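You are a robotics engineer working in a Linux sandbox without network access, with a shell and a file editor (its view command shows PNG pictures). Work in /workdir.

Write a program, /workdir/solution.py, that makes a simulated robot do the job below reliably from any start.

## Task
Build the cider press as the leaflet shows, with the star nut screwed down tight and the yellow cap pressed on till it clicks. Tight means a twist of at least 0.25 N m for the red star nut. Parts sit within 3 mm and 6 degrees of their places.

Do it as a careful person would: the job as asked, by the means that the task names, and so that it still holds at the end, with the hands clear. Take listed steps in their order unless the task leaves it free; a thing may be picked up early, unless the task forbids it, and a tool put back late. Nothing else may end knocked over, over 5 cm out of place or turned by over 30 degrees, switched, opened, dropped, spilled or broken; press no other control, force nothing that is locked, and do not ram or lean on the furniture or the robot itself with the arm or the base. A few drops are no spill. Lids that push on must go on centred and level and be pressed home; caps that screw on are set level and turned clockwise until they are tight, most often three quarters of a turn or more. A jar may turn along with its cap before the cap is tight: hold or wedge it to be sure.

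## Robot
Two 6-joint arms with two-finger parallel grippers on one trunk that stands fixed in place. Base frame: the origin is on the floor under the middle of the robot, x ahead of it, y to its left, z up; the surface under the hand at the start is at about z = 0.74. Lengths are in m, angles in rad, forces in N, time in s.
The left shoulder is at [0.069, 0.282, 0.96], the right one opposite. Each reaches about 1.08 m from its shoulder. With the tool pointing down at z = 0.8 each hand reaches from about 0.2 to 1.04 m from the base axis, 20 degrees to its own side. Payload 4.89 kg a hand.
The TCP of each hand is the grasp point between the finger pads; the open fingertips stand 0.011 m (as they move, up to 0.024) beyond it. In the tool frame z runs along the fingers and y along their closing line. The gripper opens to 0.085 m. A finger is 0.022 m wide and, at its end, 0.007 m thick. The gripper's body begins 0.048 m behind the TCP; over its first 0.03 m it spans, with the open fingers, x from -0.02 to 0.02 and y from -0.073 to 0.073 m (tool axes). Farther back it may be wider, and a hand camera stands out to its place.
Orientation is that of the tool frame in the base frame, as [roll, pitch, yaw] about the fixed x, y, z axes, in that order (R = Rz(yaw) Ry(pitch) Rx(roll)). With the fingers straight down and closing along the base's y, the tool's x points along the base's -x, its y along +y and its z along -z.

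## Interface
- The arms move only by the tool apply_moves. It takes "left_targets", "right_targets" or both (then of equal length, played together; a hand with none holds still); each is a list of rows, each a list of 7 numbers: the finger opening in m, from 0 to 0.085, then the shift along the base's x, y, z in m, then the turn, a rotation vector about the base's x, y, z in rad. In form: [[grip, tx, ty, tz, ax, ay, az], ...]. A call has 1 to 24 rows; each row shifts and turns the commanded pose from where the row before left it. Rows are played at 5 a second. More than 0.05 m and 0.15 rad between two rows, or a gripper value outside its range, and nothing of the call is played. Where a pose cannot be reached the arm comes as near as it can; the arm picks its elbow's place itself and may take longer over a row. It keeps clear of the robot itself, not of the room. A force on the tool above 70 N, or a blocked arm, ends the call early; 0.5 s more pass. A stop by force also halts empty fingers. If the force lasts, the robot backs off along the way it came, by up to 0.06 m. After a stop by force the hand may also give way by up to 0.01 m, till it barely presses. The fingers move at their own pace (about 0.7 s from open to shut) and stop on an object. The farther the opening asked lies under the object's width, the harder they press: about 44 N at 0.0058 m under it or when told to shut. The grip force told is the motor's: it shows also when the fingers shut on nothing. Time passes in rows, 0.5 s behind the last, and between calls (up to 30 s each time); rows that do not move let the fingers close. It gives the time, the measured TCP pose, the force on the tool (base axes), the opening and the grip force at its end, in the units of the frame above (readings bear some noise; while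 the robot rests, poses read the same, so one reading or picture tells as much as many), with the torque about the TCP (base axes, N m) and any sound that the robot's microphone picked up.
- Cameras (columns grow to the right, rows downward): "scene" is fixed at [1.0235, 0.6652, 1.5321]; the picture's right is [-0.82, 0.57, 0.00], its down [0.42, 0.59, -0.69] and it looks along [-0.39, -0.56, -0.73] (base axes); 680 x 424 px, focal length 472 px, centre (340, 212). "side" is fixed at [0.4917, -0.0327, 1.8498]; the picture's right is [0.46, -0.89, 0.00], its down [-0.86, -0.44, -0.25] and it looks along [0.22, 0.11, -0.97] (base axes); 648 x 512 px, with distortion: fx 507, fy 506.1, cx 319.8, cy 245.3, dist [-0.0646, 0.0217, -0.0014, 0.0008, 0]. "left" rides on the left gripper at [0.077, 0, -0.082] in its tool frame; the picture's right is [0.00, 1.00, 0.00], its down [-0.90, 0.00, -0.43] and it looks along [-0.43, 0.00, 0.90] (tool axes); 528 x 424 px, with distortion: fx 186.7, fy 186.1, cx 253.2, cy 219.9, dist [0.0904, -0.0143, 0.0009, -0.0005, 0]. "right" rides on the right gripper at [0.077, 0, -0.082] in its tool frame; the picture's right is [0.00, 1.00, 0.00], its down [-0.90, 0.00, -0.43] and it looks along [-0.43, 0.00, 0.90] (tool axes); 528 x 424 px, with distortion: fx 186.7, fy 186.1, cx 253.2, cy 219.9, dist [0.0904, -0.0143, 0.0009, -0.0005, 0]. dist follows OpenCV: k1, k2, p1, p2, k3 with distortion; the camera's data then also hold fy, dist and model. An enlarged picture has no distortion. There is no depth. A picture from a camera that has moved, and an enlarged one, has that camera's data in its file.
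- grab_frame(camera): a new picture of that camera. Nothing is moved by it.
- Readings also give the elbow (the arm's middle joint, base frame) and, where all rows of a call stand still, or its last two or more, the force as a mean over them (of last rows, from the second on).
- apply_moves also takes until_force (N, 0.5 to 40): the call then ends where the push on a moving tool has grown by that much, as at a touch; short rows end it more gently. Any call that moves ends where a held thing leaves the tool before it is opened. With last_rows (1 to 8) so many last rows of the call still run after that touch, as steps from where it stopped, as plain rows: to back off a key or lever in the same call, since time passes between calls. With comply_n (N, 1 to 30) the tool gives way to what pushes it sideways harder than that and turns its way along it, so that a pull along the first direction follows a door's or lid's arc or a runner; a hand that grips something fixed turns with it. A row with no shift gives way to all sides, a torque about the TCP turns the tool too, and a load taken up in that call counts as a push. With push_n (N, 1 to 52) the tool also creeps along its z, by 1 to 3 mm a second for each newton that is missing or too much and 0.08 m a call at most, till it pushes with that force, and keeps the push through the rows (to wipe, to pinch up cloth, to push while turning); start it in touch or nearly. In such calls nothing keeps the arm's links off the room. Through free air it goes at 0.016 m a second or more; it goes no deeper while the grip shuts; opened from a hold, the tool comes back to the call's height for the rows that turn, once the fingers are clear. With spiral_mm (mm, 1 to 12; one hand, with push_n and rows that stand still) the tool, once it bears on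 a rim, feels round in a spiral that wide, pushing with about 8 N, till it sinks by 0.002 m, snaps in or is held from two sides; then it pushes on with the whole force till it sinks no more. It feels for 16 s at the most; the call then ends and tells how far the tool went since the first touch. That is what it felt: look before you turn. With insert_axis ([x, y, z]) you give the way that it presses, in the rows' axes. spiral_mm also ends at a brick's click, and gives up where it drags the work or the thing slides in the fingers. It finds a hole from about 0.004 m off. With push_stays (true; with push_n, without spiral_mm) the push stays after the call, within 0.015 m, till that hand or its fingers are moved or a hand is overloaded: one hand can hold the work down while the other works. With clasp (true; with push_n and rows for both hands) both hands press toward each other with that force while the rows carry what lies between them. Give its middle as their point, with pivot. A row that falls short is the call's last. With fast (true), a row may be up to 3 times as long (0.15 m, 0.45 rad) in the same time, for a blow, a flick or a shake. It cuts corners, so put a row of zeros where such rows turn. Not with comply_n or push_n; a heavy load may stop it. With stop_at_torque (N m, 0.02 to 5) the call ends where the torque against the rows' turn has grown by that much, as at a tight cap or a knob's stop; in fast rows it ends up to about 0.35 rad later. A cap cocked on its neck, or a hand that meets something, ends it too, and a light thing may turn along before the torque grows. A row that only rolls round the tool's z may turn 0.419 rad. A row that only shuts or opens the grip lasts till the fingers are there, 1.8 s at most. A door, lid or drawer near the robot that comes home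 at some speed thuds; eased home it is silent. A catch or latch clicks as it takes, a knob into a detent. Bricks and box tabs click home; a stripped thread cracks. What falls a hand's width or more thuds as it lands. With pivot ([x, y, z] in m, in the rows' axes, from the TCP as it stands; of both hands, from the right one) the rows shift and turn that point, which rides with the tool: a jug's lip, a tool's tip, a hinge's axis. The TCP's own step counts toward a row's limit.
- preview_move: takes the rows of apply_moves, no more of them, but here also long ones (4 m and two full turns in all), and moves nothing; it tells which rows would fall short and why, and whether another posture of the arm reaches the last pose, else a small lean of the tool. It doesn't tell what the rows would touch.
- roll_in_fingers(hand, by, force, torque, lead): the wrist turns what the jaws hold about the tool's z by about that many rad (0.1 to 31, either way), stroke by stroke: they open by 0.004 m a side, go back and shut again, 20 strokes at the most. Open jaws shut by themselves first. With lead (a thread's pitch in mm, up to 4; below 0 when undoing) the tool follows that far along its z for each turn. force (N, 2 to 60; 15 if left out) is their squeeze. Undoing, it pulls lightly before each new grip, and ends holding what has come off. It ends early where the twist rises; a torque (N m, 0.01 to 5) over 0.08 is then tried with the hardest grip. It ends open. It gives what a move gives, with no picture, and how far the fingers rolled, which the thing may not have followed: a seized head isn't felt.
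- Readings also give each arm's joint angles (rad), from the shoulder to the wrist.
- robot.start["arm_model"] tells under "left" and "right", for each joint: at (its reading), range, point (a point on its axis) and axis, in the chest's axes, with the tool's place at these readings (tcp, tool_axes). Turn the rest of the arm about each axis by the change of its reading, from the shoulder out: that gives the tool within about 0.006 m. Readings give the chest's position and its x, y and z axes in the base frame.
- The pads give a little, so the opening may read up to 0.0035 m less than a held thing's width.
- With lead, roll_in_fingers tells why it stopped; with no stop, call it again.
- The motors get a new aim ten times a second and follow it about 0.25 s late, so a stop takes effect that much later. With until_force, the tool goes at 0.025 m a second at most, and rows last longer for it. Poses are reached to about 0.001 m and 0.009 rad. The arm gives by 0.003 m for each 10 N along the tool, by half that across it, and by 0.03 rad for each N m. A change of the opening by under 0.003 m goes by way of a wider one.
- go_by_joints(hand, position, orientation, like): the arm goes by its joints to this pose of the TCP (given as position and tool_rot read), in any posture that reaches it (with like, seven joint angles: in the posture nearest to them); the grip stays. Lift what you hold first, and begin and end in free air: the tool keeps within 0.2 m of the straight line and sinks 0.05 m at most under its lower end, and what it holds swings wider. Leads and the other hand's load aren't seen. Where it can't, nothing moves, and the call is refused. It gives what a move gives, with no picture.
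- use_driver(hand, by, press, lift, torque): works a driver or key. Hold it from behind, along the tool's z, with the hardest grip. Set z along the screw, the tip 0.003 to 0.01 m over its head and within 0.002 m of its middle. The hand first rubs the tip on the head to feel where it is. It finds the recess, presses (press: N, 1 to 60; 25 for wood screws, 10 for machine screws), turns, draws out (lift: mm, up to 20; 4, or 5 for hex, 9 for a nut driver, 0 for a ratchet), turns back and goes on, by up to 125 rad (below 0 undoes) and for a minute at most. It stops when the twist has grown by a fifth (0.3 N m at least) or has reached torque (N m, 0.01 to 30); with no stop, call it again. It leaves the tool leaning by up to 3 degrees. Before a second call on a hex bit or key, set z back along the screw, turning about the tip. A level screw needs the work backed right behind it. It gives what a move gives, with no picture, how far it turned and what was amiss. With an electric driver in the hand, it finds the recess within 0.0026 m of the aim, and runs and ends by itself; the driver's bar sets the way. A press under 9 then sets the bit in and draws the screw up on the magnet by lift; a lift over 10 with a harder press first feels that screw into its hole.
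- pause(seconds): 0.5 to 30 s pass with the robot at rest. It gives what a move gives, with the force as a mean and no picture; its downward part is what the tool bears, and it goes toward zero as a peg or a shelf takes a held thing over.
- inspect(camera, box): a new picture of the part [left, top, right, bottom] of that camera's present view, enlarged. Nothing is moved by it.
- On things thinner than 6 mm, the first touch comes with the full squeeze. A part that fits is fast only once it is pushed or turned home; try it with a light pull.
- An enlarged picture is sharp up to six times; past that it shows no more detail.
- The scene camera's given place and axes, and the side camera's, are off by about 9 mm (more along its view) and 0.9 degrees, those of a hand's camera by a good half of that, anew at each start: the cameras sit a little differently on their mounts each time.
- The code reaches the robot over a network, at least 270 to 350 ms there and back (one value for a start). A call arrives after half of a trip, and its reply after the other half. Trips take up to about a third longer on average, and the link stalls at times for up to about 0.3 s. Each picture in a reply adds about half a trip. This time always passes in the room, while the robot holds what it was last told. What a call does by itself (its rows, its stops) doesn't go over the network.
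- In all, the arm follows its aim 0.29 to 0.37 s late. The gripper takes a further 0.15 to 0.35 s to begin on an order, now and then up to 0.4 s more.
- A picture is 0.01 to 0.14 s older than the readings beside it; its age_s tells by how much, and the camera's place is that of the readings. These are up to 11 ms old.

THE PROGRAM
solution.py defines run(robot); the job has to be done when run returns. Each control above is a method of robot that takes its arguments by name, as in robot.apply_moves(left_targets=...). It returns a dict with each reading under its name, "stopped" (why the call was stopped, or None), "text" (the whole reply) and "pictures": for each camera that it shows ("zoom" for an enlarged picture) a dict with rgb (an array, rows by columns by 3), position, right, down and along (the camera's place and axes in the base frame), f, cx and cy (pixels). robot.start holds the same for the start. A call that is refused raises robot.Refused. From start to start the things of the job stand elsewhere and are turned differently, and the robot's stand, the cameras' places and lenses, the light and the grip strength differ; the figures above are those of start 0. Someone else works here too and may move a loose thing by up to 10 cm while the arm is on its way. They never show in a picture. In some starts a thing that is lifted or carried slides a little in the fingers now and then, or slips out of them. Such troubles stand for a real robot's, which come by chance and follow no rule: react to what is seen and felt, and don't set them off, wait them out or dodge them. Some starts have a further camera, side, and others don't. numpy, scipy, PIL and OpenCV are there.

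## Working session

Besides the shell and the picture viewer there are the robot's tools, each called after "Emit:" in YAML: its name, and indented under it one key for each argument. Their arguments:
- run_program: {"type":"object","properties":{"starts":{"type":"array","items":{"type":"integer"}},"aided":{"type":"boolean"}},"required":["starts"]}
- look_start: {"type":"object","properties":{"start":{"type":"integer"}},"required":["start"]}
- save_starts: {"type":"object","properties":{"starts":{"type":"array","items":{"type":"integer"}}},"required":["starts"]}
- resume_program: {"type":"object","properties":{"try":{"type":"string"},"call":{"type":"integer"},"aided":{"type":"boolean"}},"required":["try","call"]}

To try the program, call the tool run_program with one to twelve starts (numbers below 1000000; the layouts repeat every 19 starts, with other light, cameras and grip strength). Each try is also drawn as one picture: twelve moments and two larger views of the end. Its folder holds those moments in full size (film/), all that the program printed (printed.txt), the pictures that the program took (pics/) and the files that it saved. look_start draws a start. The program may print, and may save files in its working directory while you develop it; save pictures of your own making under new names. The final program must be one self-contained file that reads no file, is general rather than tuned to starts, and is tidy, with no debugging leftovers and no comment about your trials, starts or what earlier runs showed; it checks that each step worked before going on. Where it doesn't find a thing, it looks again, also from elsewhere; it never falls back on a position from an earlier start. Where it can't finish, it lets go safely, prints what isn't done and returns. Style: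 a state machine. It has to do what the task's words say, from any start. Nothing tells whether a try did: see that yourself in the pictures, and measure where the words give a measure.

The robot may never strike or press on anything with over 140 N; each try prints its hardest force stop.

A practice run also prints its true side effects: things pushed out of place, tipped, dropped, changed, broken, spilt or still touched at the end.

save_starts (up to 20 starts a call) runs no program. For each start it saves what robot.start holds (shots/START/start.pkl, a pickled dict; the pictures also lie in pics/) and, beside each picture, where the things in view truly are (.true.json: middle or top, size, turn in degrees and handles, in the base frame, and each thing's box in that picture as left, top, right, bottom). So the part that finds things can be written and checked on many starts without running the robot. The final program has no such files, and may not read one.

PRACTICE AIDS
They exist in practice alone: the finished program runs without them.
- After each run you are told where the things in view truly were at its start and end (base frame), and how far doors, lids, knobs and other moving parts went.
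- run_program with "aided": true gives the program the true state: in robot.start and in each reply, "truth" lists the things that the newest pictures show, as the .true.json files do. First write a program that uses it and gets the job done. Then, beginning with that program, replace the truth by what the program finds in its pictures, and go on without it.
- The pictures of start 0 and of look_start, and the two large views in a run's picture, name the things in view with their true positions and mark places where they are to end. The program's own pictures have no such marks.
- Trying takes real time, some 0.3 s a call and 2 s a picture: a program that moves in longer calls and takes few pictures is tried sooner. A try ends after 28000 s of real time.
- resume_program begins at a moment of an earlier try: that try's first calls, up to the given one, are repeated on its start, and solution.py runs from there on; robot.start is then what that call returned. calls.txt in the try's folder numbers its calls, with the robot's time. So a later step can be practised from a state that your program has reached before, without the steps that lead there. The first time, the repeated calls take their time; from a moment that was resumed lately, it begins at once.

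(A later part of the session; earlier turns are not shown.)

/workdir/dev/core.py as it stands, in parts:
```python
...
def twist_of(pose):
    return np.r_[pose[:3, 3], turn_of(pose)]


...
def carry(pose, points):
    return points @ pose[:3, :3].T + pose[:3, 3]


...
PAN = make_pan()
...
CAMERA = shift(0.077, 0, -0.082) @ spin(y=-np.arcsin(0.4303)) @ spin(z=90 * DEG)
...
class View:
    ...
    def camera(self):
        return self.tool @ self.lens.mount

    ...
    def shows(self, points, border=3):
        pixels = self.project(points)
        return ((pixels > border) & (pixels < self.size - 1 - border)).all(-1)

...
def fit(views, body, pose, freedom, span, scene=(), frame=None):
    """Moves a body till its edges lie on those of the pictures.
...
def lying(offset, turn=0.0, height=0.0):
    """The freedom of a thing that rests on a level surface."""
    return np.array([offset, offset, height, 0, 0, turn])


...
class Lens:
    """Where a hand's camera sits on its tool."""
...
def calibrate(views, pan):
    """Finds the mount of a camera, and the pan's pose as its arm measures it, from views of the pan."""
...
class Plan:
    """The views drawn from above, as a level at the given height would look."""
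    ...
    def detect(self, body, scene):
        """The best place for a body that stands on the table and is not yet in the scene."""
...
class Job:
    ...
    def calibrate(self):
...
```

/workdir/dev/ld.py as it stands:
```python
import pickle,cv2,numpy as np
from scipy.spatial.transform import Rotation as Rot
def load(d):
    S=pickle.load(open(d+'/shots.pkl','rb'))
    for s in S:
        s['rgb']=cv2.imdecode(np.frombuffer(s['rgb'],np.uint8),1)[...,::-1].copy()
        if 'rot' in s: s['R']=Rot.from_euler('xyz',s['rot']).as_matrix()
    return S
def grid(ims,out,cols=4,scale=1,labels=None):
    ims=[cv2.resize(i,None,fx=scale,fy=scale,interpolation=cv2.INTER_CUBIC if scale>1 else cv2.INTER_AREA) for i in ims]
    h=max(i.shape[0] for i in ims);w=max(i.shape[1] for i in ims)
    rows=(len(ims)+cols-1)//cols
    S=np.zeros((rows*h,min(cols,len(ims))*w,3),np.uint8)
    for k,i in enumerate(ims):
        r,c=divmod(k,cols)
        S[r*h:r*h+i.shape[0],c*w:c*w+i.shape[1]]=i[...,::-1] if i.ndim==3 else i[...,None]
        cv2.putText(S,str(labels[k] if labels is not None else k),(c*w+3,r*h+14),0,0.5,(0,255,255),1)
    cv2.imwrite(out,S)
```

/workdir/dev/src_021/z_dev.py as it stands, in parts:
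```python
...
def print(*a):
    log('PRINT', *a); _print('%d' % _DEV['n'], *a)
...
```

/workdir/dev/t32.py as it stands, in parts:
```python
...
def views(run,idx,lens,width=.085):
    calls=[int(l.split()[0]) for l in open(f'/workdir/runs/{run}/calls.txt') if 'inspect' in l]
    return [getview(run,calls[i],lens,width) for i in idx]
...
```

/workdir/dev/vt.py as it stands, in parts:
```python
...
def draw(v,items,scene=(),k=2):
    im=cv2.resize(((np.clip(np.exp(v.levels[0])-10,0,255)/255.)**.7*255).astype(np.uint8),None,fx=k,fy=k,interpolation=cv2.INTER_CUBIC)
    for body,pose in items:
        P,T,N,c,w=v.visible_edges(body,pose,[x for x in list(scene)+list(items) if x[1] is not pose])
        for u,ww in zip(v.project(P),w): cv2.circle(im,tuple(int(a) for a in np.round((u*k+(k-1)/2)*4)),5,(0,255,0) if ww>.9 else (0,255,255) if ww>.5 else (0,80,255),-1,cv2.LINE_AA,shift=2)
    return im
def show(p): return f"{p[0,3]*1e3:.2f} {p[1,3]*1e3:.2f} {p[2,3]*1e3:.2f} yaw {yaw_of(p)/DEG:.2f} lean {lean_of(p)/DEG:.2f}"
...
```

```bash
cd /workdir && sed -n 330,630p src/f_job.py
```

```text
            views = [self.use(arm).look_at(middle, 0.14, height, [self.pan], turn, lean) for turn, height, lean in
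                     ((0.0, 0.285, 0.0), (1.7, 0.225, 0.0), (0.0, 0.215, 0.35), (-1.7, 0.225, 0.0))]
            self.pan.pose, score = calibrate(views, self.pan.pose)
            if score < 0.4:
                arm.lens.mount = CAMERA
                raise Trouble(f"the {arm.name} camera's views of the pan disagree")
        return self.take_stock

    def take_stock(self):
        score, pose = Plan(self.survey_views, 0.0).leaflet()
        self.leaflet.pose = pose if score > RECOGNISED else None
        plan = Plan(self.survey_views, 0.015)
        for thing in (self.rack, *self.parts):
            thing.pose = None
        found = plan.detect(RACK, self.scene())
        if found.score < 0.4:
            raise Trouble("the rack is not in sight")
        self.rack.pose, self.racked = found.pose, [part for part in self.parts if part.body is STAVE]
        left = self.rig.arms[0].base[:2]
        steps = sorted((stave.step for stave in self.racked),
                       key=lambda step: -norm((self.pan.pose @ step.seat)[:2, 3] - left))
        poses = sorted((found.pose @ slot for slot in RACK_SLOTS), key=lambda pose: norm(pose[:2, 3] - left))
        for stave, step, pose in zip(self.racked, steps, poses):
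            stave.step, stave.pose = step, pose
        parts = [part for body in (FOOT, HOOP, PLATE, BLOCK, NUT, THRUST, CAP, STRAINER)
                 for part in self.parts if part.body is body]
        for part in parts:
            found = plan.detect(part.body, self.scene())
            part.pose = found.pose if found.score > RECOGNISED else None
        places = [thing.pose[:2, 3] for thing in (self.pan, self.rack, *parts) if thing.pose is not None]
        self.spots = places + [spot for ends in itertools.combinations(places, 2)
                               for spot in np.linspace(*ends, 5)[1:-1]]
        for part in parts:
            if part.pose is None:
                self.search(part)
        return self.next_step

    def next_step(self):
        waiting = [part for part in self.parts if part not in self.built]
        if not waiting:
            return self.finish
        self.part, self.goal, self.move = waiting[0], waiting[0].step, None
        return self.find if self.part.pose is None or self.part.tries else self.audit

    def find(self):
        part = self.part
        if self.moved:
            self.relocate(self.moved)
            self.moved = None
            if part in self.racked:
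                return self.pick
        if not self.search(part, [shift(z=height) @ self.seat_of(part) for height in (0, *part.step.entries)]):
            if self.may_wait():
                return self.put_off
            raise Trouble("it is not in sight")
        if part in self.racked:
            self.racked.remove(part)
        return self.accept if self.is_seated(part) and not part.loose else self.audit

    def put_off(self):
        """Lets the other staves go first, into the slots in their order."""
        staves = [part for part in self.parts if part.body is STAVE and part not in self.built]
        first, steps = self.parts.index(self.part), [stave.step for stave in staves]
        self.parts[first:first + len(staves)] = staves = staves[1:] + staves[:1]
        for stave, step in zip(staves, steps):
            stave.step = step
        self.part.put_off = True
        return self.next_step

    def audit(self):
        """Before the nut locks them: takes up again the parts that have been knocked out of place."""
        if self.part.body is not NUT or self.is_in_press(self.part):
            return self.pick
        views = self.look_round(self.pan.middle, 0.13)
        self.track_press(views)
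        for part in [part for part in self.built if part.body in (STRAINER, HOOP, BLOCK) and part.tries < 4]:
            turns = [HERE] if part.body.round else around(24)[:12]
            found = max((fit(views, part.body, part.pose @ turn, lying(0.002, 0.1, 0.001), 0.012, self.scene(part))
                         for turn in turns), key=lambda found: found.score)
            part.pose = found.pose
            if found.score < 0.4 or not self.is_seated(part):
                print(f"{part.step.name}: it seems to have shifted")
                part.tries += 1
                self.built.remove(part)
                return self.next_step
        return self.pick

    def pick(self):
        part, in_press = self.part, self.is_in_press(self.part)
        if in_press and part.loose:
            part.pose = levelled(self.seat_of(part) @ spin(z=yaw_of(inv(self.pan.pose) @ part.pose)), part.pose[2, 3])
        move = self.plan_pick()
        if not move and self.may_wait():
            return self.put_off
        self.move = move = move or self.plan_drag()
        arm = self.use(move.arm)
        arm.grip = move.grasp.opening
        arm.travel(withdrawn(part.pose @ move.grasp.tool, 0.045), self.scene())
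        view = arm.picture(part.outline(0.03 if part in self.racked else 0.012))
        if part in self.racked:
            if not self.track([view], [self.rack, *self.racked], lying(0.003, 0.04, 0.0007), 0.006, least=0.27):
                raise Moved("rack", [self.rack, *self.racked])
            seen = self.track([view], [part], (0.0005, 0.0005, 0, 0.01, 0.01, 0.005), 0.002, least=0.25)
        else:
            standing = lean_of(part.pose) < 0.01
            seen = self.track([view], [part], lying(0.003, 0.04 * (not part.body.round), 0.0007) if standing
                              else (0.002, 0.002, 0.001, 0.01, 0.01, 0.02), 0.006)
        if not seen:
            raise Trouble("it is not where it was")
        target = part.pose @ move.grasp.tool
        way = gap(withdrawn(target, 0.027), target)
        arm.glide(withdrawn(target, 0.027), rest=0)
        if self.goal.name == "drag":
            return self.drag
        if arm.feel_down([-way[2]], 8, way[:2]) and arm.pose[2, 3] > target[2, 3] + 0.003:
            raise Trouble("the fingers met something on their way down")
        arm.close_on(0.006 if self.on_detour() and part.body.round else move.grasp.width - 0.003,
                     move.grasp.width + 0.002)
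        error = twist_of(inv(arm.pose) @ target) * (1, 0, 1, 0, 1, 0)
        arm.hold = pose_of(error[:3], error[3:]) @ inv(move.grasp.tool)
        if in_press and not self.on_detour():
            return {NUT: self.start_thread, CAP: self.press}.get(part.body, self.align)
        arm.take(part.body)
        part.trail.append(part.pose)
        part.pose = None
        if part in self.racked:
            self.racked.remove(part)
        self.lift(arm)
        return self.put_down if self.on_detour() else self.place

    def place(self):
        step, arm = self.part.step, self.move.arm
        above = shift(z=step.entries[0] + 0.012)
        arm.travel(self.aim(step.gate), self.scene())
        if not np.allclose(step.gate, above):
            self.review()
            arm.glide(self.aim(above), pace=0.6)
        height_known = False
        for nudge in NUDGES:
            self.review(height_known)
            aim = self.aim(shift(*nudge, step.entries[0] + 0.003))
            arm.glide(aim)
            if step.body is CAP:
                if self.start_cap():
                    return self.press
            elif self.lower(gap(arm.pose, aim)[:2] * 0.8):
                return {NUT: self.start_thread, HOOP: self.align}.get(step.body, self.release)
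            sag = self.height() - step.entries[0]
            height_known = abs(sag) < 0.008 and step.body is not CAP
            if height_known:
                arm.hold = inv(arm.pose) @ shift(z=-sag) @ arm.pose @ arm.hold
            arm.glide(self.aim(shift(z=step.entries[0] + 0.006)), pace=0.5)
        raise Trouble("it does not go onto its seat")

    def put_down(self):
        arm = self.move.arm
        arm.travel(self.aim(self.goal.gate), self.scene())
        self.review()
        arm.glide(self.aim(shift(z=0.008)))
        arm.feel_down([0.002] * 12, 4)
        self.part.pose = arm.pose @ arm.hold
        arm.let_go(self.move.grasp.opening)
        self.part.pose = tidied(self.part.body, self.part.pose)
        self.part.tries += 1
        self.lift(arm)
        return self.pick if lean_of(self.part.pose) == 0 else self.find

    def drag(self):
        arm, way = self.move.arm, gap(self.part.pose, self.seat()) * (1, 1, 0, 0, 0, 0)
        if arm.feel_down([0.02] + [0.002] * 8, 3):
            arm.play([way / 15] * 15, push_n=5)
            self.part.pose = shift(*way[:3]) @ self.part.pose
        raise Trouble("it had to be drawn into the open")

    def start_thread(self):
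        arm = self.move.arm
        arm.load, self.part.pose = None, arm.pose @ arm.hold
        arm.turn(STROKE_END - arm.roll, push_n=5, stop_at_torque=0.3)
        return self.screw

    def screw(self):
        arm = self.move.arm
        for _ in range(12):
            self.reach_into_nut()
            if arm.turn(STROKE_END - arm.roll, stop_at_torque=0.3):
                if self.height() < 0.005:
                    return self.tighten
                arm.turn(min(2.0, 2.75 - arm.roll))
                arm.hold = inv(BETWEEN_WINGS.tool) @ spin(z=-WING_PLAY)
        raise Trouble("it does not run down its thread")

    def tighten(self):
        arm = self.move.arm
        arm.turn(0.15)
        if not arm.play([(0, 0, 0, 0, 0, -0.03)] * MAX_ROWS, stop_at_torque=TIGHT):
            raise Trouble("it does not get tight")
        self.part.loose = False
        return self.release

    def start_cap(self):
        """Feels the cap onto the tip of the spindle; true if it sank onto it."""
        arm = self.move.arm
        self.rig.heard.clear()
        arm.feel_down([0.0015] * 12, 5)
        arm.play([STILL] * 5, push_n=20, spiral_mm=3, insert_axis=[0, 0, -1])
        return self.rig.clicked() or (self.height() < 0.005 and norm(gap(arm.pose, self.aim())[:2]) < 0.004)

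    def press(self):
        arm = self.move.arm
        arm.load, self.part.pose = None, arm.pose @ arm.hold
        if not self.rig.clicked():
            arm.let_go(self.move.grasp.opening)
            above = self.seat() @ shift(z=0.035 + fingertip(0))
            arm.glide(shift(z=0.04) @ arm.pose, shift(*above[:3, 3]) @ spin(z=yaw_of(arm.pose @ DOWN)) @ DOWN, pace=0.5)
            arm.set_grip(0.0)
            arm.feel_down([0.002] * 12, 4)
        for force in (25, 35, 45):
            if not self.rig.clicked():
                arm.play([STILL] * 5, push_n=force)
        if not self.rig.clicked():
            raise Trouble("it does not click")
        self.part.loose = False
        return self.release

    def align(self):
        """Turns and centres a part that rests on its seat."""
        arm = self.move.arm
        angles = [yaw_of(inv(self.seat() @ turn) @ arm.pose @ arm.hold) for turn in self.goal.turns]
        nearest = np.argmin(np.abs(angles))
        self.move = self.move._replace(seated=self.goal.turns[nearest])
        stages = np.linspace(angles[nearest], 0, int(abs(angles[nearest]) / 0.1) + 2)[1:]
        arm.glide(*(self.aim(spin(z=angle)) for angle in stages))
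        for _ in range(2):
            if norm(gap(arm.pose, self.aim())[:2]) > 0.0006:
                arm.glide(self.aim())
        return self.release

    def release(self):
        arm, seat = self.move.arm, self.seat()
        arm.let_go(self.move.grasp.opening)
        self.part.pose = seat @ spin(z=yaw_of(inv(seat) @ arm.pose @ arm.hold)) if self.part.body is NUT else seat
        arm.glide(shift(z=0.05) @ arm.pose, pace=0.5)
        return self.check

    def check(self):
        part = self.part
        view = self.move.arm.picture(np.r_[part.outline(0.015), self.basket()])
        self.track_press([view])
        tilt = 0.03 if part.body is STAVE else 0.015
        freedom = (0.001, 0.001, 0.002, tilt, tilt, 0 if part.body.round else 0.04)
        if not (self.track([view], [part], freedom, 0.005, least=0.4) and self.is_seated(part)):
            raise Trouble("it does not seem to sit right")
        return self.accept

    def accept(self):
        self.built.append(self.part)
        return self.next_step

    def recover(self):
        if not self.goal:
            return self.survey
        if self.move:
            arm = self.move.arm
            self.part.failed.append(self.move)
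            if self.part.pose is None:
                self.part.trail.append(arm.pose @ arm.hold)
            if arm.grip == 0 and not arm.load:
                arm.let_go(min(OPEN, arm.width + 0.012))
            if arm.pose[2, 3] < 1.05 or arm.load:
                self.lift(arm)
            if arm.load:
                held = self.move.grasp._replace(tool=inv(arm.hold), early=0.0)
                move = self.plan_detour([arm], [], [held], [HERE, spin(y=np.pi / 2), spin(y=-np.pi / 2)])
                if not move:
                    raise Trouble("no place to put it down is in reach")
                self.move = move
                return self.put_down
            self.move = None
        return self.find

    def give_up(self):
        for arm in self.rig.arms:
            with suppress(Trouble):
                if arm.load:
                    arm.feel_down([0.02] * 24, 5)
            with suppress(Trouble):
                if arm.grip == 0:
                    arm.let_go(min(OPEN, arm.width + 0.012))
                    self.lift(arm)
        print("Not done:", ", ".join(part.step.name for part in self.parts if part not in self.built))
        return self.finish

    def finish(self):
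        with suppress(Trouble):
            self.park(*self.rig.arms)


def run(robot):
    Job(robot).run()
```

```bash
cd /workdir && cat dev/t32.py; cat dev/vt.py; ls runs | tail -20
```

```text
from vt import *
import sys
def views(run,idx,lens,width=.085):
    calls=[int(l.split()[0]) for l in open(f'/workdir/runs/{run}/calls.txt') if 'inspect' in l]
    return [getview(run,calls[i],lens,width) for i in idx]
if __name__=='__main__':
  for run in sys.argv[1:]:
    L=[Lens(),Lens()]
    V=[views(run,[i],L[i%2])[0] for i in range(8)]
    plan=Plan(V,.05); body=PAN
    angles=np.linspace(0,2*np.pi,125,endpoint=False)
    print(run)
    for match,pose in itertools.islice(plan.seeds(body,angles,[]),5):
        view=max(V,key=lambda view: view.shows(carry(pose, body.hull)).mean()-norm(view.camera[:2, 3]-pose[:2, 3]))
        f=fit([view],body,pose,lying(.0065,.06,.002),.013,[])
        print('  match %.2f'%match,show(pose),'-> %.2f'%f.score,np.round(f.proof,2),show(f.pose))
    pan=plan.detect(PAN,[]).pose
    for k in (0,1):
        C=views(run,range(8+4*k,12+4*k),L[k]); pan,s=calibrate(C,pan); print('  cal %.2f'%s,show(pan))
    if '1018' in run:
        v=views(run,[23],L[1],.026)
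        f=fit(v,STRAINER,pan@SPOUT@shift(z=.0345),(0.001,0.001,0.002,.015,.015,0),.005,[(PAN,pan)]); print('check',f.score,f.seen,f.proof)
from core import *
from ld import load,grid
import time,pickle,json
np.set_printoptions(precision=2,suppress=True,linewidth=170)
def mkviews(S,lenses=None):
    lenses=lenses or {h:Lens() for h in('left','right')}
    V=[]
    for s in S:
        v=View(s,lenses[s['hand']],min(.085,s.get('width',.085))); v.s=s; V.append(v)
    return V,lenses
def draw(v,items,scene=(),k=2):
    im=cv2.resize(((np.clip(np.exp(v.levels[0])-10,0,255)/255.)**.7*255).astype(np.uint8),None,fx=k,fy=k,interpolation=cv2.INTER_CUBIC)
    for body,pose in items:
        P,T,N,c,w=v.visible_edges(body,pose,[x for x in list(scene)+list(items) if x[1] is not pose])
        for u,ww in zip(v.project(P),w): cv2.circle(im,tuple(int(a) for a in np.round((u*k+(k-1)/2)*4)),5,(0,255,0) if ww>.9 else (0,255,255) if ww>.5 else (0,80,255),-1,cv2.LINE_AA,shift=2)
    return im
def show(p): return f"{p[0,3]*1e3:.2f} {p[1,3]*1e3:.2f} {p[2,3]*1e3:.2f} yaw {yaw_of(p)/DEG:.2f} lean {lean_of(p)/DEG:.2f}"
from scipy.spatial import cKDTree
def resid(items,body,span=.002,scene=lambda p:()):
    """items: (view,pose). Per shape and level: outward and upward correction of the model in mm."""
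    pts=[(k,r) for k,s in enumerate(body.shapes) for r in s.edges(.001)]
    tree=cKDTree([r[:3] for k,r in pts]); G={}
    for v,pose in items:
        e=v.measure(body,pose,scene(pose),span)
        if e is None: continue
        R=e.response; o=np.arange(-15,16)[None]*e.steps[:,None]
        pk=np.zeros_like(R); pk[:,1:-1]=np.tanh(2*R[:,1:-1])*(R[:,1:-1]>=R[:,:-2])*(R[:,1:-1]>R[:,2:])
        b=np.clip((pk*np.exp(-.5*(o/span*1.3)**2)).argmax(1),1,29); i=np.arange(len(b))
        a,m,c=R[i,b-1],R[i,b],R[i,b+1]; off=o[i,b]+np.clip((c-a)/(4*m-2*a-2*c+1e-9),-.5,.5)*e.steps
        loc=carry(inv(pose),e.points); n=e.normals@pose[:3,:3]
        for j,t in enumerate(tree.query(loc)[1]):
            k,r=pts[t]; lvl='top' if r[8]>.9 else 'low' if r[8]<-.9 else 'side'
            wall=r[9:12] if lvl!='side' else unit(r[6:9]+r[9:12])
            if m[j]>.1: G.setdefault((k,lvl,float(e.weights[j])),[]).append((n[j]@wall,n[j][2],off[j],m[j]))
    for key in sorted(G):
        g=np.array(G[key])
        if len(g)<12: continue
        x=least_squares(lambda x:np.r_[g[:,:2]@x-g[:,2]*1e3,x*[.1,.3]],[0.,0],loss='cauchy',f_scale=.3).x
        print(key,len(g),'out %.2f up %.2f'%tuple(x),'med %.2f mad %.2f resp %.2f'%(np.median(g[:,2])*1e3,np.median(abs(g[:,:2]@x-g[:,2]*1e3)),np.median(g[:,3])))
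import core,glob,os
def getview(run,n,mount=None,width=.085):
    calls=[int(l.split()[0]) for l in open(f'/workdir/runs/{run}/calls.txt') if 'inspect' in l]
    files=sorted(glob.glob(f'/workdir/runs/{run}/pics/*_zoom.json'),key=lambda p:int(p.split('/')[-1].split('_')[0]))
    d=files[calls.index(n)-(len(calls)-len(files))][:-5]
    J=json.load(open(d+'.json')); pic={k:np.array(v) if isinstance(v,list) else v for k,v in J.items()}
    pic['rgb']=cv2.imread(d+'.png')[...,::-1].copy()
    L=mount if isinstance(mount,Lens) else Lens()
    if mount is not None and not isinstance(mount,Lens): L.mount=mount
    vp=f'/workdir/runs/{run}/views.pkl'
    if os.path.exists(vp):
        m,tool,width=pickle.load(open(vp,'rb'))[n]
        if mount is None: L.mount=m
    else: tool=pose_of(pic['position'],Rotation.from_matrix(np.column_stack([pic[k] for k in('right','down','along')])).as_rotvec())@inv(CAMERA)
    v=View(pic,L,tool,width); v.n=n; return v
def fits(run): return pickle.load(open(f'/workdir/runs/{run}/fits.pkl','rb'))
def B(n): return getattr(core,n)
def sheet(run,ns,out='/workdir/s1.png',cols=3,scale=.6,raw=False):
    F=fits(run); ims=[]
    for n in ns:
        fs=[f for f in F if f['views'][0][0]==n]
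        if not fs: ims.append(draw(getview(run,n),[])); continue
        best={}
        for f in fs:
            k=f['items'][0][0]
            if k not in best or f['score']>best[k]['score']+.06: best[k]=f
        f=fs[0]; v=getview(run,*f['views'][0])
        ims.append(draw(v,[] if raw else [(B(b),f['pose']@p) for f in best.values() for b,p in f['items']],[]))
    grid(ims,out,cols,scale,ns)
016_start16
016_start3
017_start16
017_start3
017_start5
017_start6
018_start15
018_start17
019_start10
019_start2
019_start8
019_start9
020_start10
020_start8
021_start2
021_start8
022_start1011
022_start1012
022_start1018
022_start1019
```

```bash
cd /workdir && grep -n "PAN\b" src/a_shapes.py; sed -n '/^# -* .*parts/,$p' src/a_shapes.py | head -150; sed -n 225,365p src/a_shapes.py
```

```text
290:PAN = make_pan()

    @property
    def middle(self):
        return carry(self.pose, self.body.middle)

    def outline(self, margin=0.0):
        points = self.body.hull + margin * unit(self.body.hull - self.body.middle)
        return carry(self.pose, points)


def clearance(body, pose, scene, limit=0.02):
    """Least distance between a body and the things of a scene, up to the limit."""
    middle = carry(pose, body.middle)
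    for thing, place in scene:
        if norm(carry(place, thing.middle) - middle) < body.radius + thing.radius + limit:
            relative = inv(place) @ pose
            limit = min(thing.distance(carry(relative, body.hull), max(limit, 0)),
                        body.distance(carry(inv(relative), thing.hull), max(limit, 0)), limit)
    return limit


def wall(inner, outer, low, high, sides):
    """A ring, as convex pieces."""
    slope = np.tan(np.pi / sides)
    piece = np.array([(outer, outer * slope), (inner, inner * slope),
                      (inner, -inner * slope), (outer, -outer * slope)])
    return [Prism(piece, low, high, at=at) for at in around(sides)]


def rod(radius, low, high, **more):
    return Prism(circle(radius), low, high, **more)


def box(half_x, half_y, low, high, **more):
    return Prism(rectangle(half_x, half_y), low, high, **more)


# ---------------------------------------------------------------- the kit

FLOOR, BOSS_TOP, SHOULDER, SPINDLE_TOP = 0.045, 0.051, 0.192, 0.216
SPOUT = shift(y=-0.1038)
SLOTS = around(10, 0.0615)
RACK_SLOTS = [shift(0.044 * i, 0.054 * j, 0.006) for j in (-0.5, 0.5) for i in range(-2, 3)]


def make_pan():
    spindle = [rod(0.0068, BOSS_TOP, SHOULDER, tint="steel"),
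               rod(0.0068, SHOULDER, 0.197, top=circle(0.0045), chamfer=0.0015, tint="steel"),
               rod(0.0045, 0.197, SPINDLE_TOP, chamfer=0.0012, tint="steel")]
    boss = Prism(polygon(0.0495, 10), FLOOR, BOSS_TOP, chamfer=0.0025)
    shapes = [rod(0.093, 0.049, 0.055), rod(0.0887, FLOOR, 0.055, hole=True),
              Prism(polygon(0.047, 10), BOSS_TOP - 0.0001, BOSS_TOP),
              rod(0.0201, 0.040, 0.055, at=SPOUT), rod(0.0163, FLOOR, 0.055, at=SPOUT, hole=True)]
    legs = [box(0.012, 0.007, 0.0, 0.040, at=at) for at in around(3, 0.088, 90 * DEG)]
    solids = [rod(0.0925, 0.040, FLOOR), boss, rod(0.0195, 0.040, 0.055, at=SPOUT)]
    return Body("red", shapes + spindle, solids + wall(0.0887, 0.0922, FLOOR, 0.055, 24) + legs + spindle,
                gaps=[box(0.019, 0.008, 0.0, 0.06, at=shift(y=-0.089))])


def make_hoop():
    lugs = [box(0.011, 0.008, 0.001, 0.0155, at=at, chamfer=0.0008) for at in around(2, 0.085)]
    return Body("iron", [rod(0.074, 0.0, 0.016, chamfer=0.0008), rod(0.0566, 0.013, 0.016, hole=True)] + lugs,
                wall(0.0566, 0.0734, 0.013, 0.016, 24) + wall(0.070, 0.0734, 0.0, 0.013, 24) + lugs, turns=2)


PAN = make_pan()
HOOP = make_hoop()
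FOOT = Body("iron", [Prism(polygon(0.072, 10), 0.0, 0.016), Prism(polygon(0.050, 10), 0.0, 0.016, hole=True)]
            + [box(0.0058, 0.0148, 0.0, 0.016, at=at, dark=True) for at in SLOTS],
            wall(0.050, 0.072, 0.0, 0.016, 10), spacing=0.006, turns=10, reversible=True)
STAVE = Body("wood", [box(0.0055, 0.0145, 0.0, 0.100, chamfer=0.0012)], spacing=0.003, turns=2, reversible=True)
RACK = Body("wood", [box(0.1121, 0.0552, 0.0, 0.018)], spacing=0.006, turns=2)
PLATE = Body("wood", [rod(0.054, 0.0, 0.012, chamfer=0.0008), rod(0.017, 0.012, 0.089, chamfer=0.0008),
                      rod(0.0076, 0.0, 0.089, dark=True)], turns=ROUND)
BLOCK = Body("wood", [box(0.048, 0.018, 0.0, 0.022, chamfer=0.0007), rod(0.0077, 0.0, 0.022, dark=True)],
             spacing=0.003, turns=2, reversible=True)
THRUST = Body("brass", [rod(0.017, 0.0, 0.010, chamfer=0.0008), rod(0.0075, 0.0, 0.009, hole=True)],
              turns=ROUND, reversible=True)
NUT = Body("red", [rod(0.016, 0.0, 0.022, chamfer=0.0007), rod(0.0072, 0.0, 0.022, dark=True)]
           + [box(0.012, 0.005, 0.010, 0.0215, at=at, chamfer=0.0022) for at in around(4, 0.026)],
           spacing=0.002, turns=4)
STRAINER = Body("steel", [rod(0.0095, 0.0, 0.010, chamfer=0.002), rod(0.014, 0.010, 0.012),
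                          rod(0.006, 0.012, 0.030, chamfer=0.0015), rod(0.006, 0.030, 0.0335, top=circle(0.0048))],
                spacing=0.002, turns=ROUND)
CAP = Body("yellow", [rod(0.0098, 0.0, 0.014, chamfer=0.0015), rod(0.0098, 0.014, 0.018, top=circle(0.008)),
                      rod(0.0052, 0.0, 0.009, dark=True)], spacing=0.002, turns=ROUND)
LEAFLET = Body("paper", [Prism(rectangle(0.17, 0.235) + (0.16, 0), 0.0, 0.30,
                               top=rectangle(0.01, 0.235) + (0.16, 0))], spacing=0.02)
BENCH = Thing(Body("table", [box(0.5, 1.0, -0.1, -0.002)], spacing=1), shift(0.7, 0, TABLE))
TRUNK = Thing(Body("iron", [box(0.15, 0.56, 0.0, 0.3)], spacing=1), shift(0.03, 0, 0.75))


# ---------------------------------------------------------------- the gripper

OPEN = 0.085
CAMERA = shift(0.077, 0, -0.082) @ spin(y=-np.arcsin(0.4303)) @ spin(z=90 * DEG)
DOWN = spin(y=np.pi)


def fingertip(width):
    """How far the fingertips stand beyond the TCP."""
    return np.sqrt(0.0571 ** 2 - (0.0376 - (OPEN - width) / 2) ** 2) - 0.032


@lru_cache(None)
def gripper_of(millimetres):
    width = millimetres / 1000
    side, tip = width / 2, fingertip(width)
    knuckle = np.array([np.interp(width, (0.011, 0.03, OPEN), values)
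                        for values in ((0.059, 0.061, 0.062), (-0.066, -0.071, -0.087))])

    def link(start, end, thickness):
        along = unit(np.subtract(end, start)) * thickness / 2
        across = np.array([-along[1], along[0]])
        return [start - along / 2 + across, start - along / 2 - across, end + along - across, end + along + across]

    profiles = [
        (0.011, [(side, tip), (side + 0.007, tip), (side + 0.007, tip - 0.037), (side, tip - 0.037)]),
        (0.011, [(side + 0.007, tip - 0.002), (side + 0.0135, tip - 0.007),
                 (side + 0.0135, tip - 0.037), (side + 0.007, tip - 0.037)]),
        (0.0145, rectangle(0.013, 0.009) + (side + 0.013, tip - 0.046)),
        (0.0195, link((side + 0.0078, tip - 0.043), (0.0127, -0.076), 0.011)),
        (0.0175, link((side + 0.026, tip - 0.049), knuckle, 0.014)),
        (0.0175, link(knuckle, (0.03, -0.095), 0.014))]
    sideways = spin(z=90 * DEG) @ spin(x=90 * DEG)
    pieces = [Prism(np.array(profile), -half, half, at=flip @ sideways)
              for half, profile in profiles for flip in around(2)]
    pieces += [box(0.013, 0.02, -0.102, -0.048), Prism(polygon(0.039, 12), -0.2, -0.102),
               box(0.03, 0.036, -0.102, -0.08), Prism(polygon(0.055, 12), -0.30, -0.185),
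               box(0.013, 0.017, -0.121, -0.084, at=shift(-0.042)),
               box(0.0185, 0.014, -0.117, -0.083, at=shift(0.0825)),
               box(0.025, 0.01, -0.14, -0.112, at=shift(0.06))]
    return Body("iron", pieces, spacing=0.05), Body("iron", pieces[:13], spacing=0.05)


def gripper(width):
    return gripper_of(round(width * 1000))[0]


def fingers(width):
    return gripper_of(round(width * 1000))[1]
```

```bash
cd /workdir/dev && time python3 t32.py 022_start1011 022_start1018 021_start2 021_start8 2>&1 | cut -c1-170
```

```text
022_start1011
  match 1.62 671.00 116.00 740.00 yaw -89.28 lean 0.00 -> 0.88 [0.86 0.9  0.94 0.56 0.56 0.89] 670.28 116.88 743.72 yaw -89.10 lean 0.00
  match 1.06 656.00 116.00 740.00 yaw -89.28 lean 0.00 -> 0.89 [0.86 0.9  0.94 0.57 0.56 0.9 ] 670.27 116.87 743.73 yaw -89.03 lean 0.00
  match 1.04 671.00 101.00 740.00 yaw -97.92 lean 0.00 -> 0.85 [0.83 0.86 0.93 0.54 0.54 0.7 ] 670.22 116.89 743.76 yaw -94.24 lean 0.00
  match 0.93 674.00 131.00 740.00 yaw -80.64 lean 0.00 -> 0.87 [0.85 0.88 0.94 0.55 0.53 0.78] 670.24 116.88 743.75 yaw -85.60 lean 0.00
  match 0.81 656.00 101.00 740.00 yaw -100.80 lean 0.00 -> 0.84 [0.82 0.84 0.93 0.52 0.51 0.66] 670.17 116.90 743.80 yaw -97.65 lean 0.00
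  cal 0.55 676.74 119.65 740.89 yaw -92.02 lean 0.14
  cal 0.66 677.47 119.50 739.49 yaw -89.22 lean 0.22
022_start1018
  match 1.50 611.00 116.00 740.00 yaw -89.28 lean 0.00 -> 0.90 [0.92 0.88 0.94 0.62 0.74 0.88] 609.75 116.44 741.50 yaw -90.06 lean 0.00
  match 1.07 608.00 131.00 740.00 yaw -80.64 lean 0.00 -> 0.86 [0.8  0.9  0.9  0.89 0.8  0.86] 609.94 116.06 740.39 yaw -90.06 lean 0.00
  match 1.04 596.00 119.00 740.00 yaw -92.16 lean 0.00 -> 0.86 [0.8  0.89 0.9  0.89 0.8  0.85] 609.93 116.04 740.40 yaw -90.12 lean 0.00
  match 0.98 611.00 101.00 740.00 yaw -97.92 lean 0.00 -> 0.86 [0.8  0.89 0.9  0.89 0.8  0.84] 609.95 116.03 740.35 yaw -90.15 lean 0.00
  match 0.93 626.00 110.00 740.00 yaw -132.48 lean 0.00 -> 0.88 [0.9  0.86 0.92 0.64 0.79 0.72] 609.85 116.38 741.23 yaw -128.99 lean 0.00
  cal 0.83 608.66 115.39 740.61 yaw -90.35 lean 0.17
  cal 0.81 609.24 114.62 740.23 yaw -90.31 lean 0.16
check 0.45606885052787294 39 [0.49 0.43 0.6  0.4  0.47 0.43]
021_start2
  match 1.45 509.00 14.00 740.00 yaw -89.28 lean 0.00 -> 0.83 [0.81 0.85 0.9  0.67 0.53 0.87] 508.97 16.18 738.91 yaw -90.18 lean 0.00
  match 0.99 494.00 17.00 740.00 yaw -92.16 lean 0.00 -> 0.83 [0.81 0.85 0.9  0.67 0.53 0.87] 508.96 16.18 738.93 yaw -90.19 lean 0.00
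  match 0.92 521.00 5.00 740.00 yaw -146.88 lean 0.00 -> 0.71 [0.68 0.71 0.86 0.53 0.47 0.11] 508.98 16.24 739.03 yaw -145.79 lean 0.00
  match 0.91 500.00 2.00 740.00 yaw -97.92 lean 0.00 -> 0.73 [0.7  0.73 0.83 0.58 0.48 0.16] 509.00 16.16 738.89 yaw -98.88 lean 0.00
  match 0.85 503.00 29.00 740.00 yaw -80.64 lean 0.00 -> 0.73 [0.69 0.75 0.81 0.62 0.48 0.12] 508.94 16.22 739.04 yaw -78.96 lean 0.00
  cal 0.84 509.70 15.10 740.48 yaw -89.98 lean 0.13
  cal 0.77 509.85 15.11 740.35 yaw -90.03 lean 0.08
021_start8
  match 1.36 731.00 83.00 740.00 yaw 80.64 lean 0.00 -> 0.80 [0.8  0.79 0.83 0.59 0.64 0.74] 730.92 84.68 743.12 yaw 79.76 lean 0.00
  match 1.05 722.00 95.00 740.00 yaw 14.40 lean 0.00 -> 0.67 [0.64 0.72 0.61 0.55 0.59 0.03] 730.93 84.88 743.32 yaw 10.68 lean 0.00
  match 1.01 737.00 98.00 740.00 yaw 72.00 lean 0.00 -> 0.80 [0.8  0.79 0.83 0.59 0.64 0.75] 730.92 84.72 743.16 yaw 79.65 lean 0.00
  match 0.95 743.00 74.00 740.00 yaw 80.64 lean 0.00 -> 0.80 [0.8  0.79 0.83 0.59 0.64 0.74] 730.94 84.68 743.09 yaw 79.76 lean 0.00
  match 0.90 728.00 68.00 740.00 yaw 89.28 lean 0.00 -> 0.70 [0.7  0.7  0.69 0.54 0.61 0.06] 730.94 84.81 743.42 yaw 87.22 lean 0.00
  cal 0.78 734.38 88.15 739.76 yaw 79.39 lean 0.06
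  cal 0.83 734.35 88.21 740.27 yaw 79.53 lean 0.04
real	0m38.471s
user	0m50.918s
sys	0m0.794s
```

```bash
cd /workdir/dev && cat > t33.py <<'E'
from t32 import *
run=sys.argv[1]
L=[Lens(),Lens()]
V=[views(run,[i],L[i%2])[0] for i in range(8)]
plan=Plan(V,.05)
pan=plan.detect(PAN,[]).pose
print(show(pan))
view=max(V,key=lambda view: view.shows(carry(pan, PAN.hull)).mean()-norm(view.camera[:2, 3]-pan[:2, 3]))
ims=[draw(view,[(PAN,pan)])]
for k in (0,1):
    C=views(run,range(8+4*k,12+4*k),L[k])
    for v in C:
        span=.012
        f=fit([v],PAN,pan,np.r_[[span] * 3, span * 2, span * 2, span * 8],span); print('  first %.2f'%f.score,show(f.pose),np.round(f.proof,2))
    pan,s=calibrate(C,pan); print('  cal %.2f'%s,show(pan),twist_of(inv(CAMERA)@L[k].mount)*1e3)
    for v in C:
        f=fit([v],PAN,pan,lying(0),0); print('  final %.2f'%f.score,np.round(f.proof,2))
        ims.append(draw(v,[(PAN,pan)]))
grid(ims,'/workdir/s1.png',3,.6,range(9))
E
python3 t33.py 022_start1011
```

```text
670.27 116.87 740.00 yaw -89.03 lean 0.00
  first 0.89 670.51 118.91 743.59 yaw -88.78 lean 0.36 [0.89 0.89 0.91 0.74 0.78 0.89]
  first 0.91 678.12 114.31 743.43 yaw -88.81 lean 0.31 [0.9  0.92 0.94 0.87 0.84 0.89]
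  first 0.64 672.76 116.38 736.51 yaw -88.93 lean 1.82 [0.6  0.63 0.76 0.53 0.55 0.58]
  first 0.91 676.60 126.06 743.85 yaw -88.76 lean 0.32 [0.91 0.9  0.94 0.85 0.79 0.91]
  cal 0.55 676.74 119.65 740.89 yaw -92.02 lean 0.14 [  4.58   3.82   4.68  -1.03 -19.79  53.72]
  final 0.88 [0.88 0.88 0.91 0.71 0.81 0.89]
  final 0.91 [0.9  0.92 0.94 0.82 0.84 0.88]
  final 0.55 [0.59 0.53 0.53 0.47 0.65 0.63]
  final 0.90 [0.9  0.9  0.93 0.82 0.79 0.91]
  first 0.79 683.45 120.98 730.77 yaw -88.80 lean 0.50 [0.75 0.83 0.72 0.68 0.7  0.9 ]
  first 0.86 674.52 124.79 730.74 yaw -88.71 lean 0.18 [0.87 0.85 0.9  0.77 0.8  0.84]
  first 0.61 683.12 121.56 732.41 yaw -88.36 lean 2.79 [0.63 0.64 0.49 0.74 0.68 0.7 ]
  first 0.85 678.85 113.55 730.97 yaw -88.75 lean 0.63 [0.83 0.86 0.91 0.79 0.72 0.86]
  cal 0.66 677.47 119.50 739.49 yaw -89.22 lean 0.22 [ -0.87  -1.78 -10.58  -0.57   3.46  10.68]
  final 0.79 [0.76 0.83 0.73 0.69 0.74 0.9 ]
  final 0.86 [0.87 0.85 0.89 0.79 0.82 0.84]
  final 0.66 [0.67 0.74 0.41 0.77 0.72 0.59]
  final 0.84 [0.82 0.86 0.9  0.78 0.68 0.86]
```

View /workdir/s1.png

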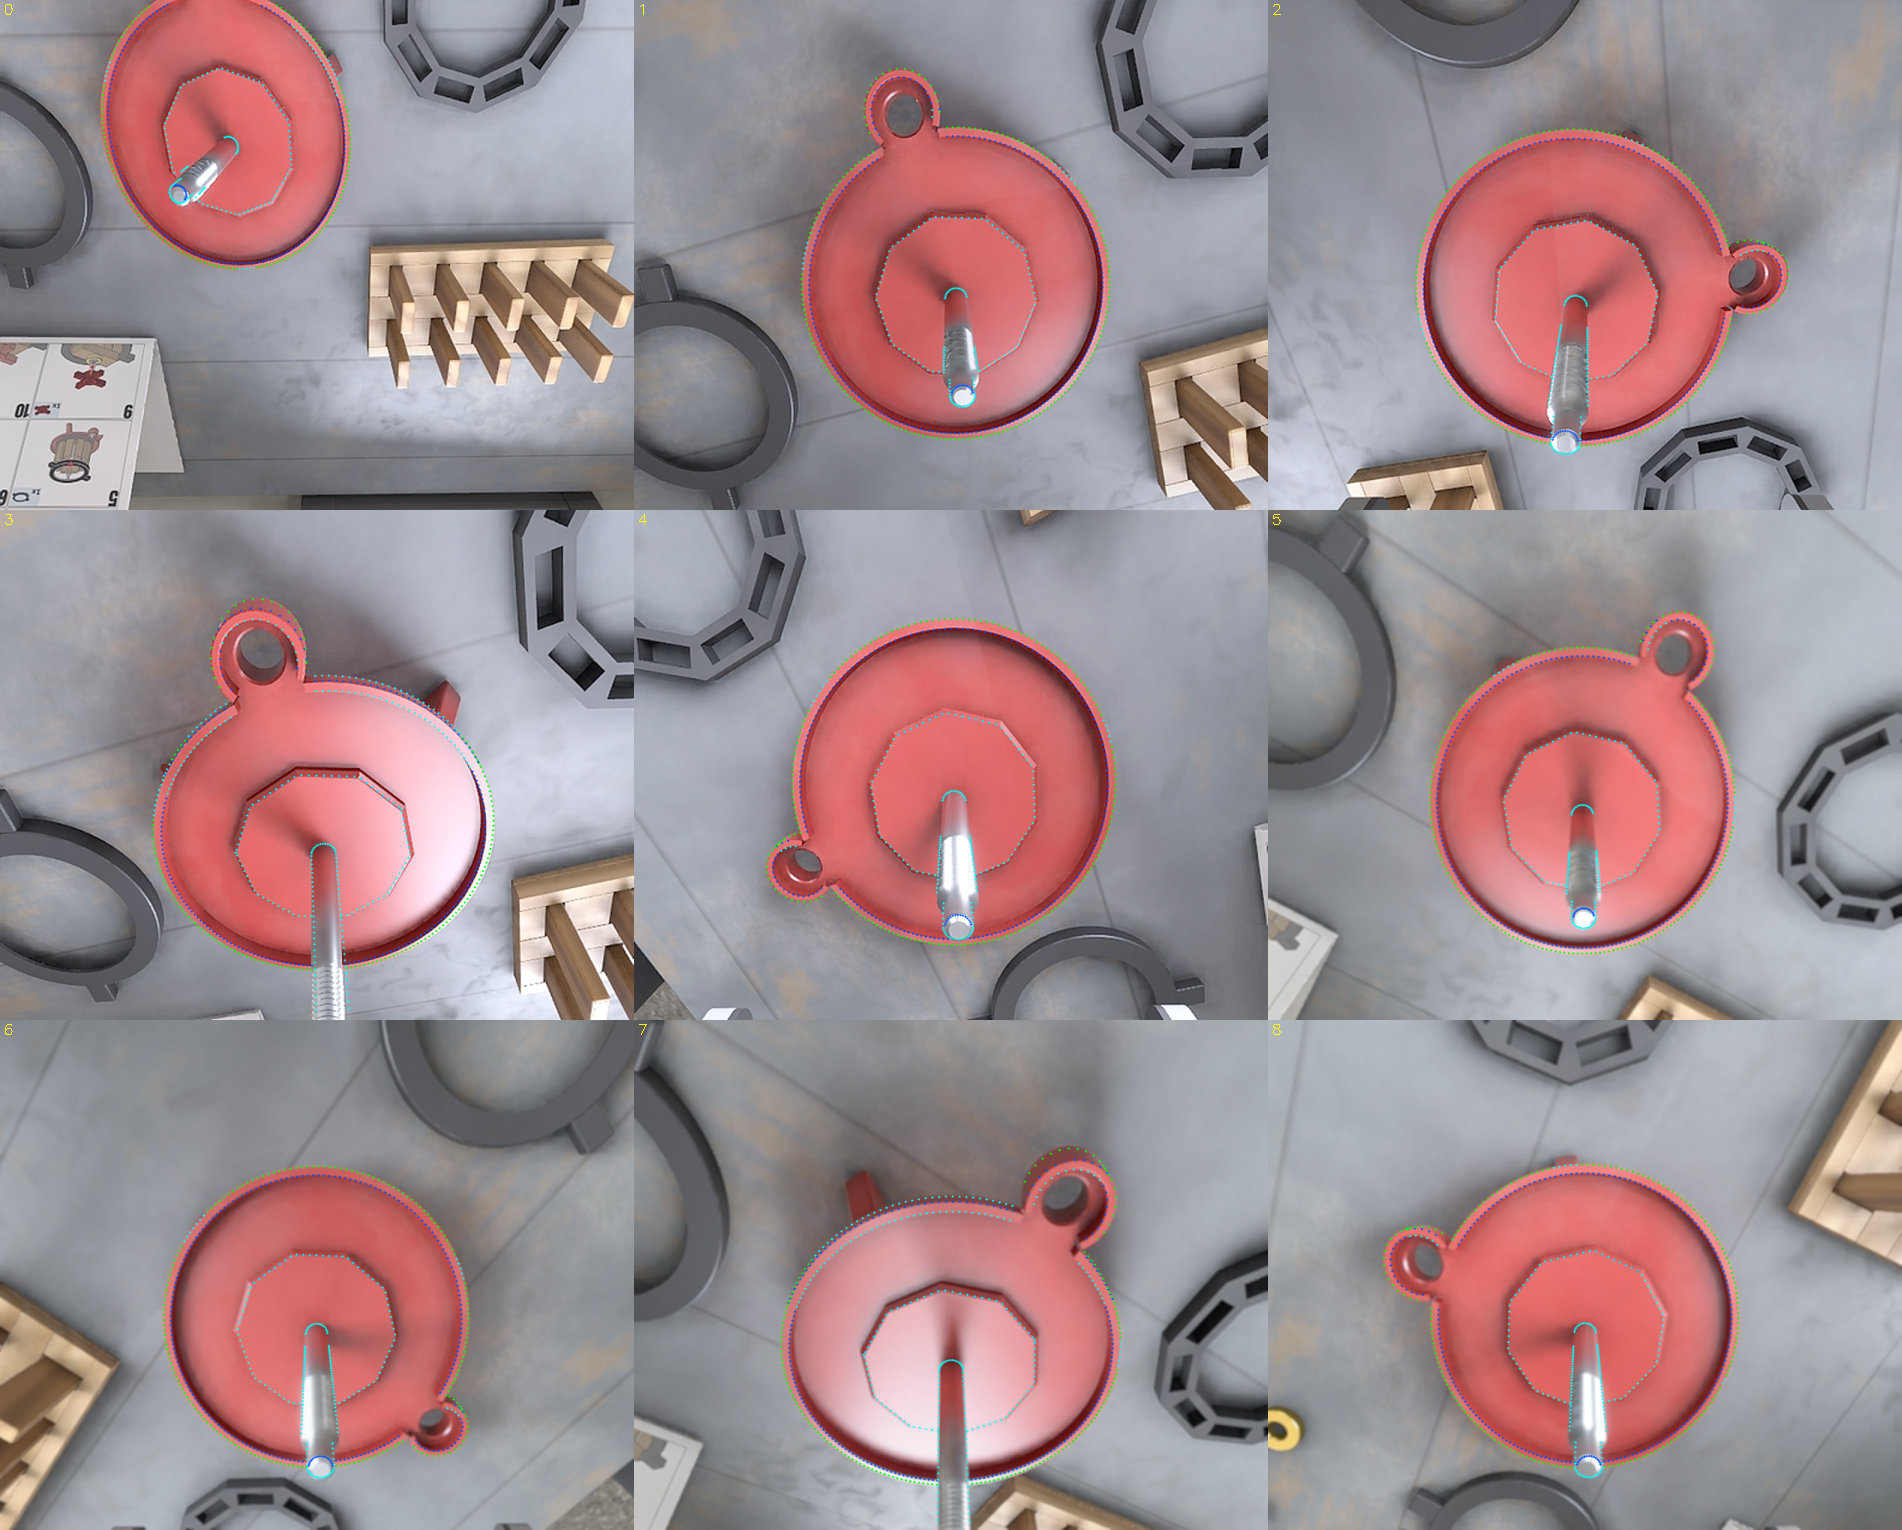

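```bash
cd /workdir/dev && cat > t34.py <<'E'
from t32 import *
run=sys.argv[1]
L=[Lens(),Lens()]
V=[views(run,[i],L[i%2])[0] for i in range(8)]
plan=Plan(V,.05)
pan=plan.detect(PAN,[]).pose
ims=[]
for k in (0,1):
    C=views(run,range(8+4*k,12+4*k),L[k])
    pan,s=calibrate([C[0],C[1],C[3]],pan); print('  cal %.2f'%s,show(pan),twist_of(inv(CAMERA)@L[k].mount)*1e3)
    v=C[2]
    for span in (.012,.006,.003,.002,.001):
        f=fit([v],PAN,pan,np.r_[[span] * 3, span * 2, span * 2, span * 8],span); print('  ',span,'%.2f'%f.score,show(f.pose),np.round(f.proof,2))
        if span==.003: ims.append(draw(v,[(PAN,f.pose)],k=3))
grid(ims,'/workdir/s1.png',2,.65,range(9))
E
python3 t34.py 022_start1011; cat ../runs/022_start1011/pics/*_zoom.json | head -c 1500; ls ../runs/022_start1011/pics | head -30
```

```text
  cal 0.88 676.58 120.05 739.90 yaw -88.78 lean 0.08 [0.47 3.56 5.78 0.39 4.78 2.25]
   0.012 0.72 677.13 120.02 740.10 yaw -88.82 lean 0.25 [0.73 0.7  0.76 0.8  0.77 0.7 ]
   0.006 0.72 677.15 120.02 740.09 yaw -88.81 lean 0.24 [0.73 0.7  0.76 0.8  0.77 0.7 ]
   0.003 0.72 677.20 120.01 740.04 yaw -88.78 lean 0.21 [0.73 0.7  0.76 0.8  0.77 0.68]
   0.002 0.72 677.24 120.01 740.00 yaw -88.80 lean 0.18 [0.74 0.7  0.76 0.8  0.77 0.69]
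   0.001 0.72 677.29 120.02 739.96 yaw -88.79 lean 0.13 [0.74 0.7  0.76 0.79 0.77 0.68]
  cal 0.80 677.50 119.48 739.84 yaw -88.91 lean 0.20 [ -1.21  -1.45 -10.68   0.12   5.56   5.61]
   0.012 0.61 675.10 118.06 738.81 yaw -88.34 lean 2.74 [0.63 0.64 0.49 0.74 0.68 0.7 ]
   0.006 0.64 677.08 119.31 739.56 yaw -88.79 lean 0.67 [0.66 0.74 0.39 0.77 0.72 0.61]
   0.003 0.65 677.22 119.41 739.45 yaw -88.84 lean 0.54 [0.66 0.74 0.39 0.77 0.72 0.6 ]
   0.002 0.65 677.34 119.50 739.38 yaw -88.88 lean 0.43 [0.66 0.74 0.4  0.77 0.72 0.6 ]
   0.001 0.65 677.47 119.63 739.38 yaw -88.91 lean 0.27 [0.66 0.75 0.4  0.77 0.72 0.59]
{"position": [0.4552, 0.1685, 1.2308], "right": [-0.0005, 1.0, -0.0009], "down": [0.9481, 0.0008, 0.3181], "along": [0.3181, -0.0008, -0.9481], "f": 413.7, "cx": 271.1, "cy": 354.8, "age_s": 0.02}{"position": [0.4531, -0.1712, 1.231], "right": [0.0012, 1.0, 0.0005], "down": [0.9477, -0.0013, 0.3192], "along": [0.3192, 0.0002, -0.9477], "f": 413.7, "cx": 271.1, "cy": 354.8, "age_s": 0.039}{"position": [0.6159, 0.1913, 1.2262], "right": [0.0067, 1.0, 0.0008], "down": [0.8032, -0.0059, 0.5958], "along": [0.5957, -0.0033, -0.8032], "f": 413.7, "cx": 271.1, "cy": 354.8, "age_s": 0.039}{"position": [0.6188, -0.1884, 1.2252], "right": [-0.0002, 1.0, -0.0025], "down": [0.7994, 0.0016, 0.6008], "along": [0.6008, -0.0018, -0.7994], "f": 413.7, "cx": 271.1, "cy": 354.8, "age_s": 0.048}{"position": [0.6358, 0.4693, 1.223], "right": [0.0011, 1.0, 0.0003], "down": [0.7963, -0.001, 0.605], "along": [0.605, -0.0004, -0.7963], "f": 413.7, "cx": 271.1, "cy": 354.8, "age_s": 0.046}{"position": [0.6382, -0.4725, 1.2241], "right": [-0.0003, 1.0, -0.0022], "down": [0.7995, 0.0015, 0.6007], "along": [0.6007, -0.0016, -0.7995], "f": 413.7, "cx": 271.1, "cy": 354.8, "age_s": 0.028}{"position":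 [0.4516, 0.4716, 1.233], "right": [-0.0071, 1.0, -0.0042], "down": [0.9473, 0.008, 0.3201], "along": [0.3201, -0.0018, -0.9474], "f": 413.7, "cx": 271.1, "cy": 354.8, "age_s": 0.041}{"position": [0.4543, -0.4694, 1.2306], "right": [0.0008, 1.0, -0.003], "down": [0.9477, 0.0003, 0.3194], "along": [0.3194, -0.003000_left.json
000_left.png
000_right.json
000_right.png
000_scene.json
000_scene.png
000_side.json
000_side.png
003_zoom.json
003_zoom.png
004_zoom.json
004_zoom.png
007_zoom.json
007_zoom.png
008_zoom.json
008_zoom.png
010_zoom.json
010_zoom.png
011_zoom.json
011_zoom.png
014_zoom.json
014_zoom.png
015_zoom.json
015_zoom.png
019_zoom.json
019_zoom.png
022_zoom.json
022_zoom.png
024_zoom.json
024_zoom.png
```

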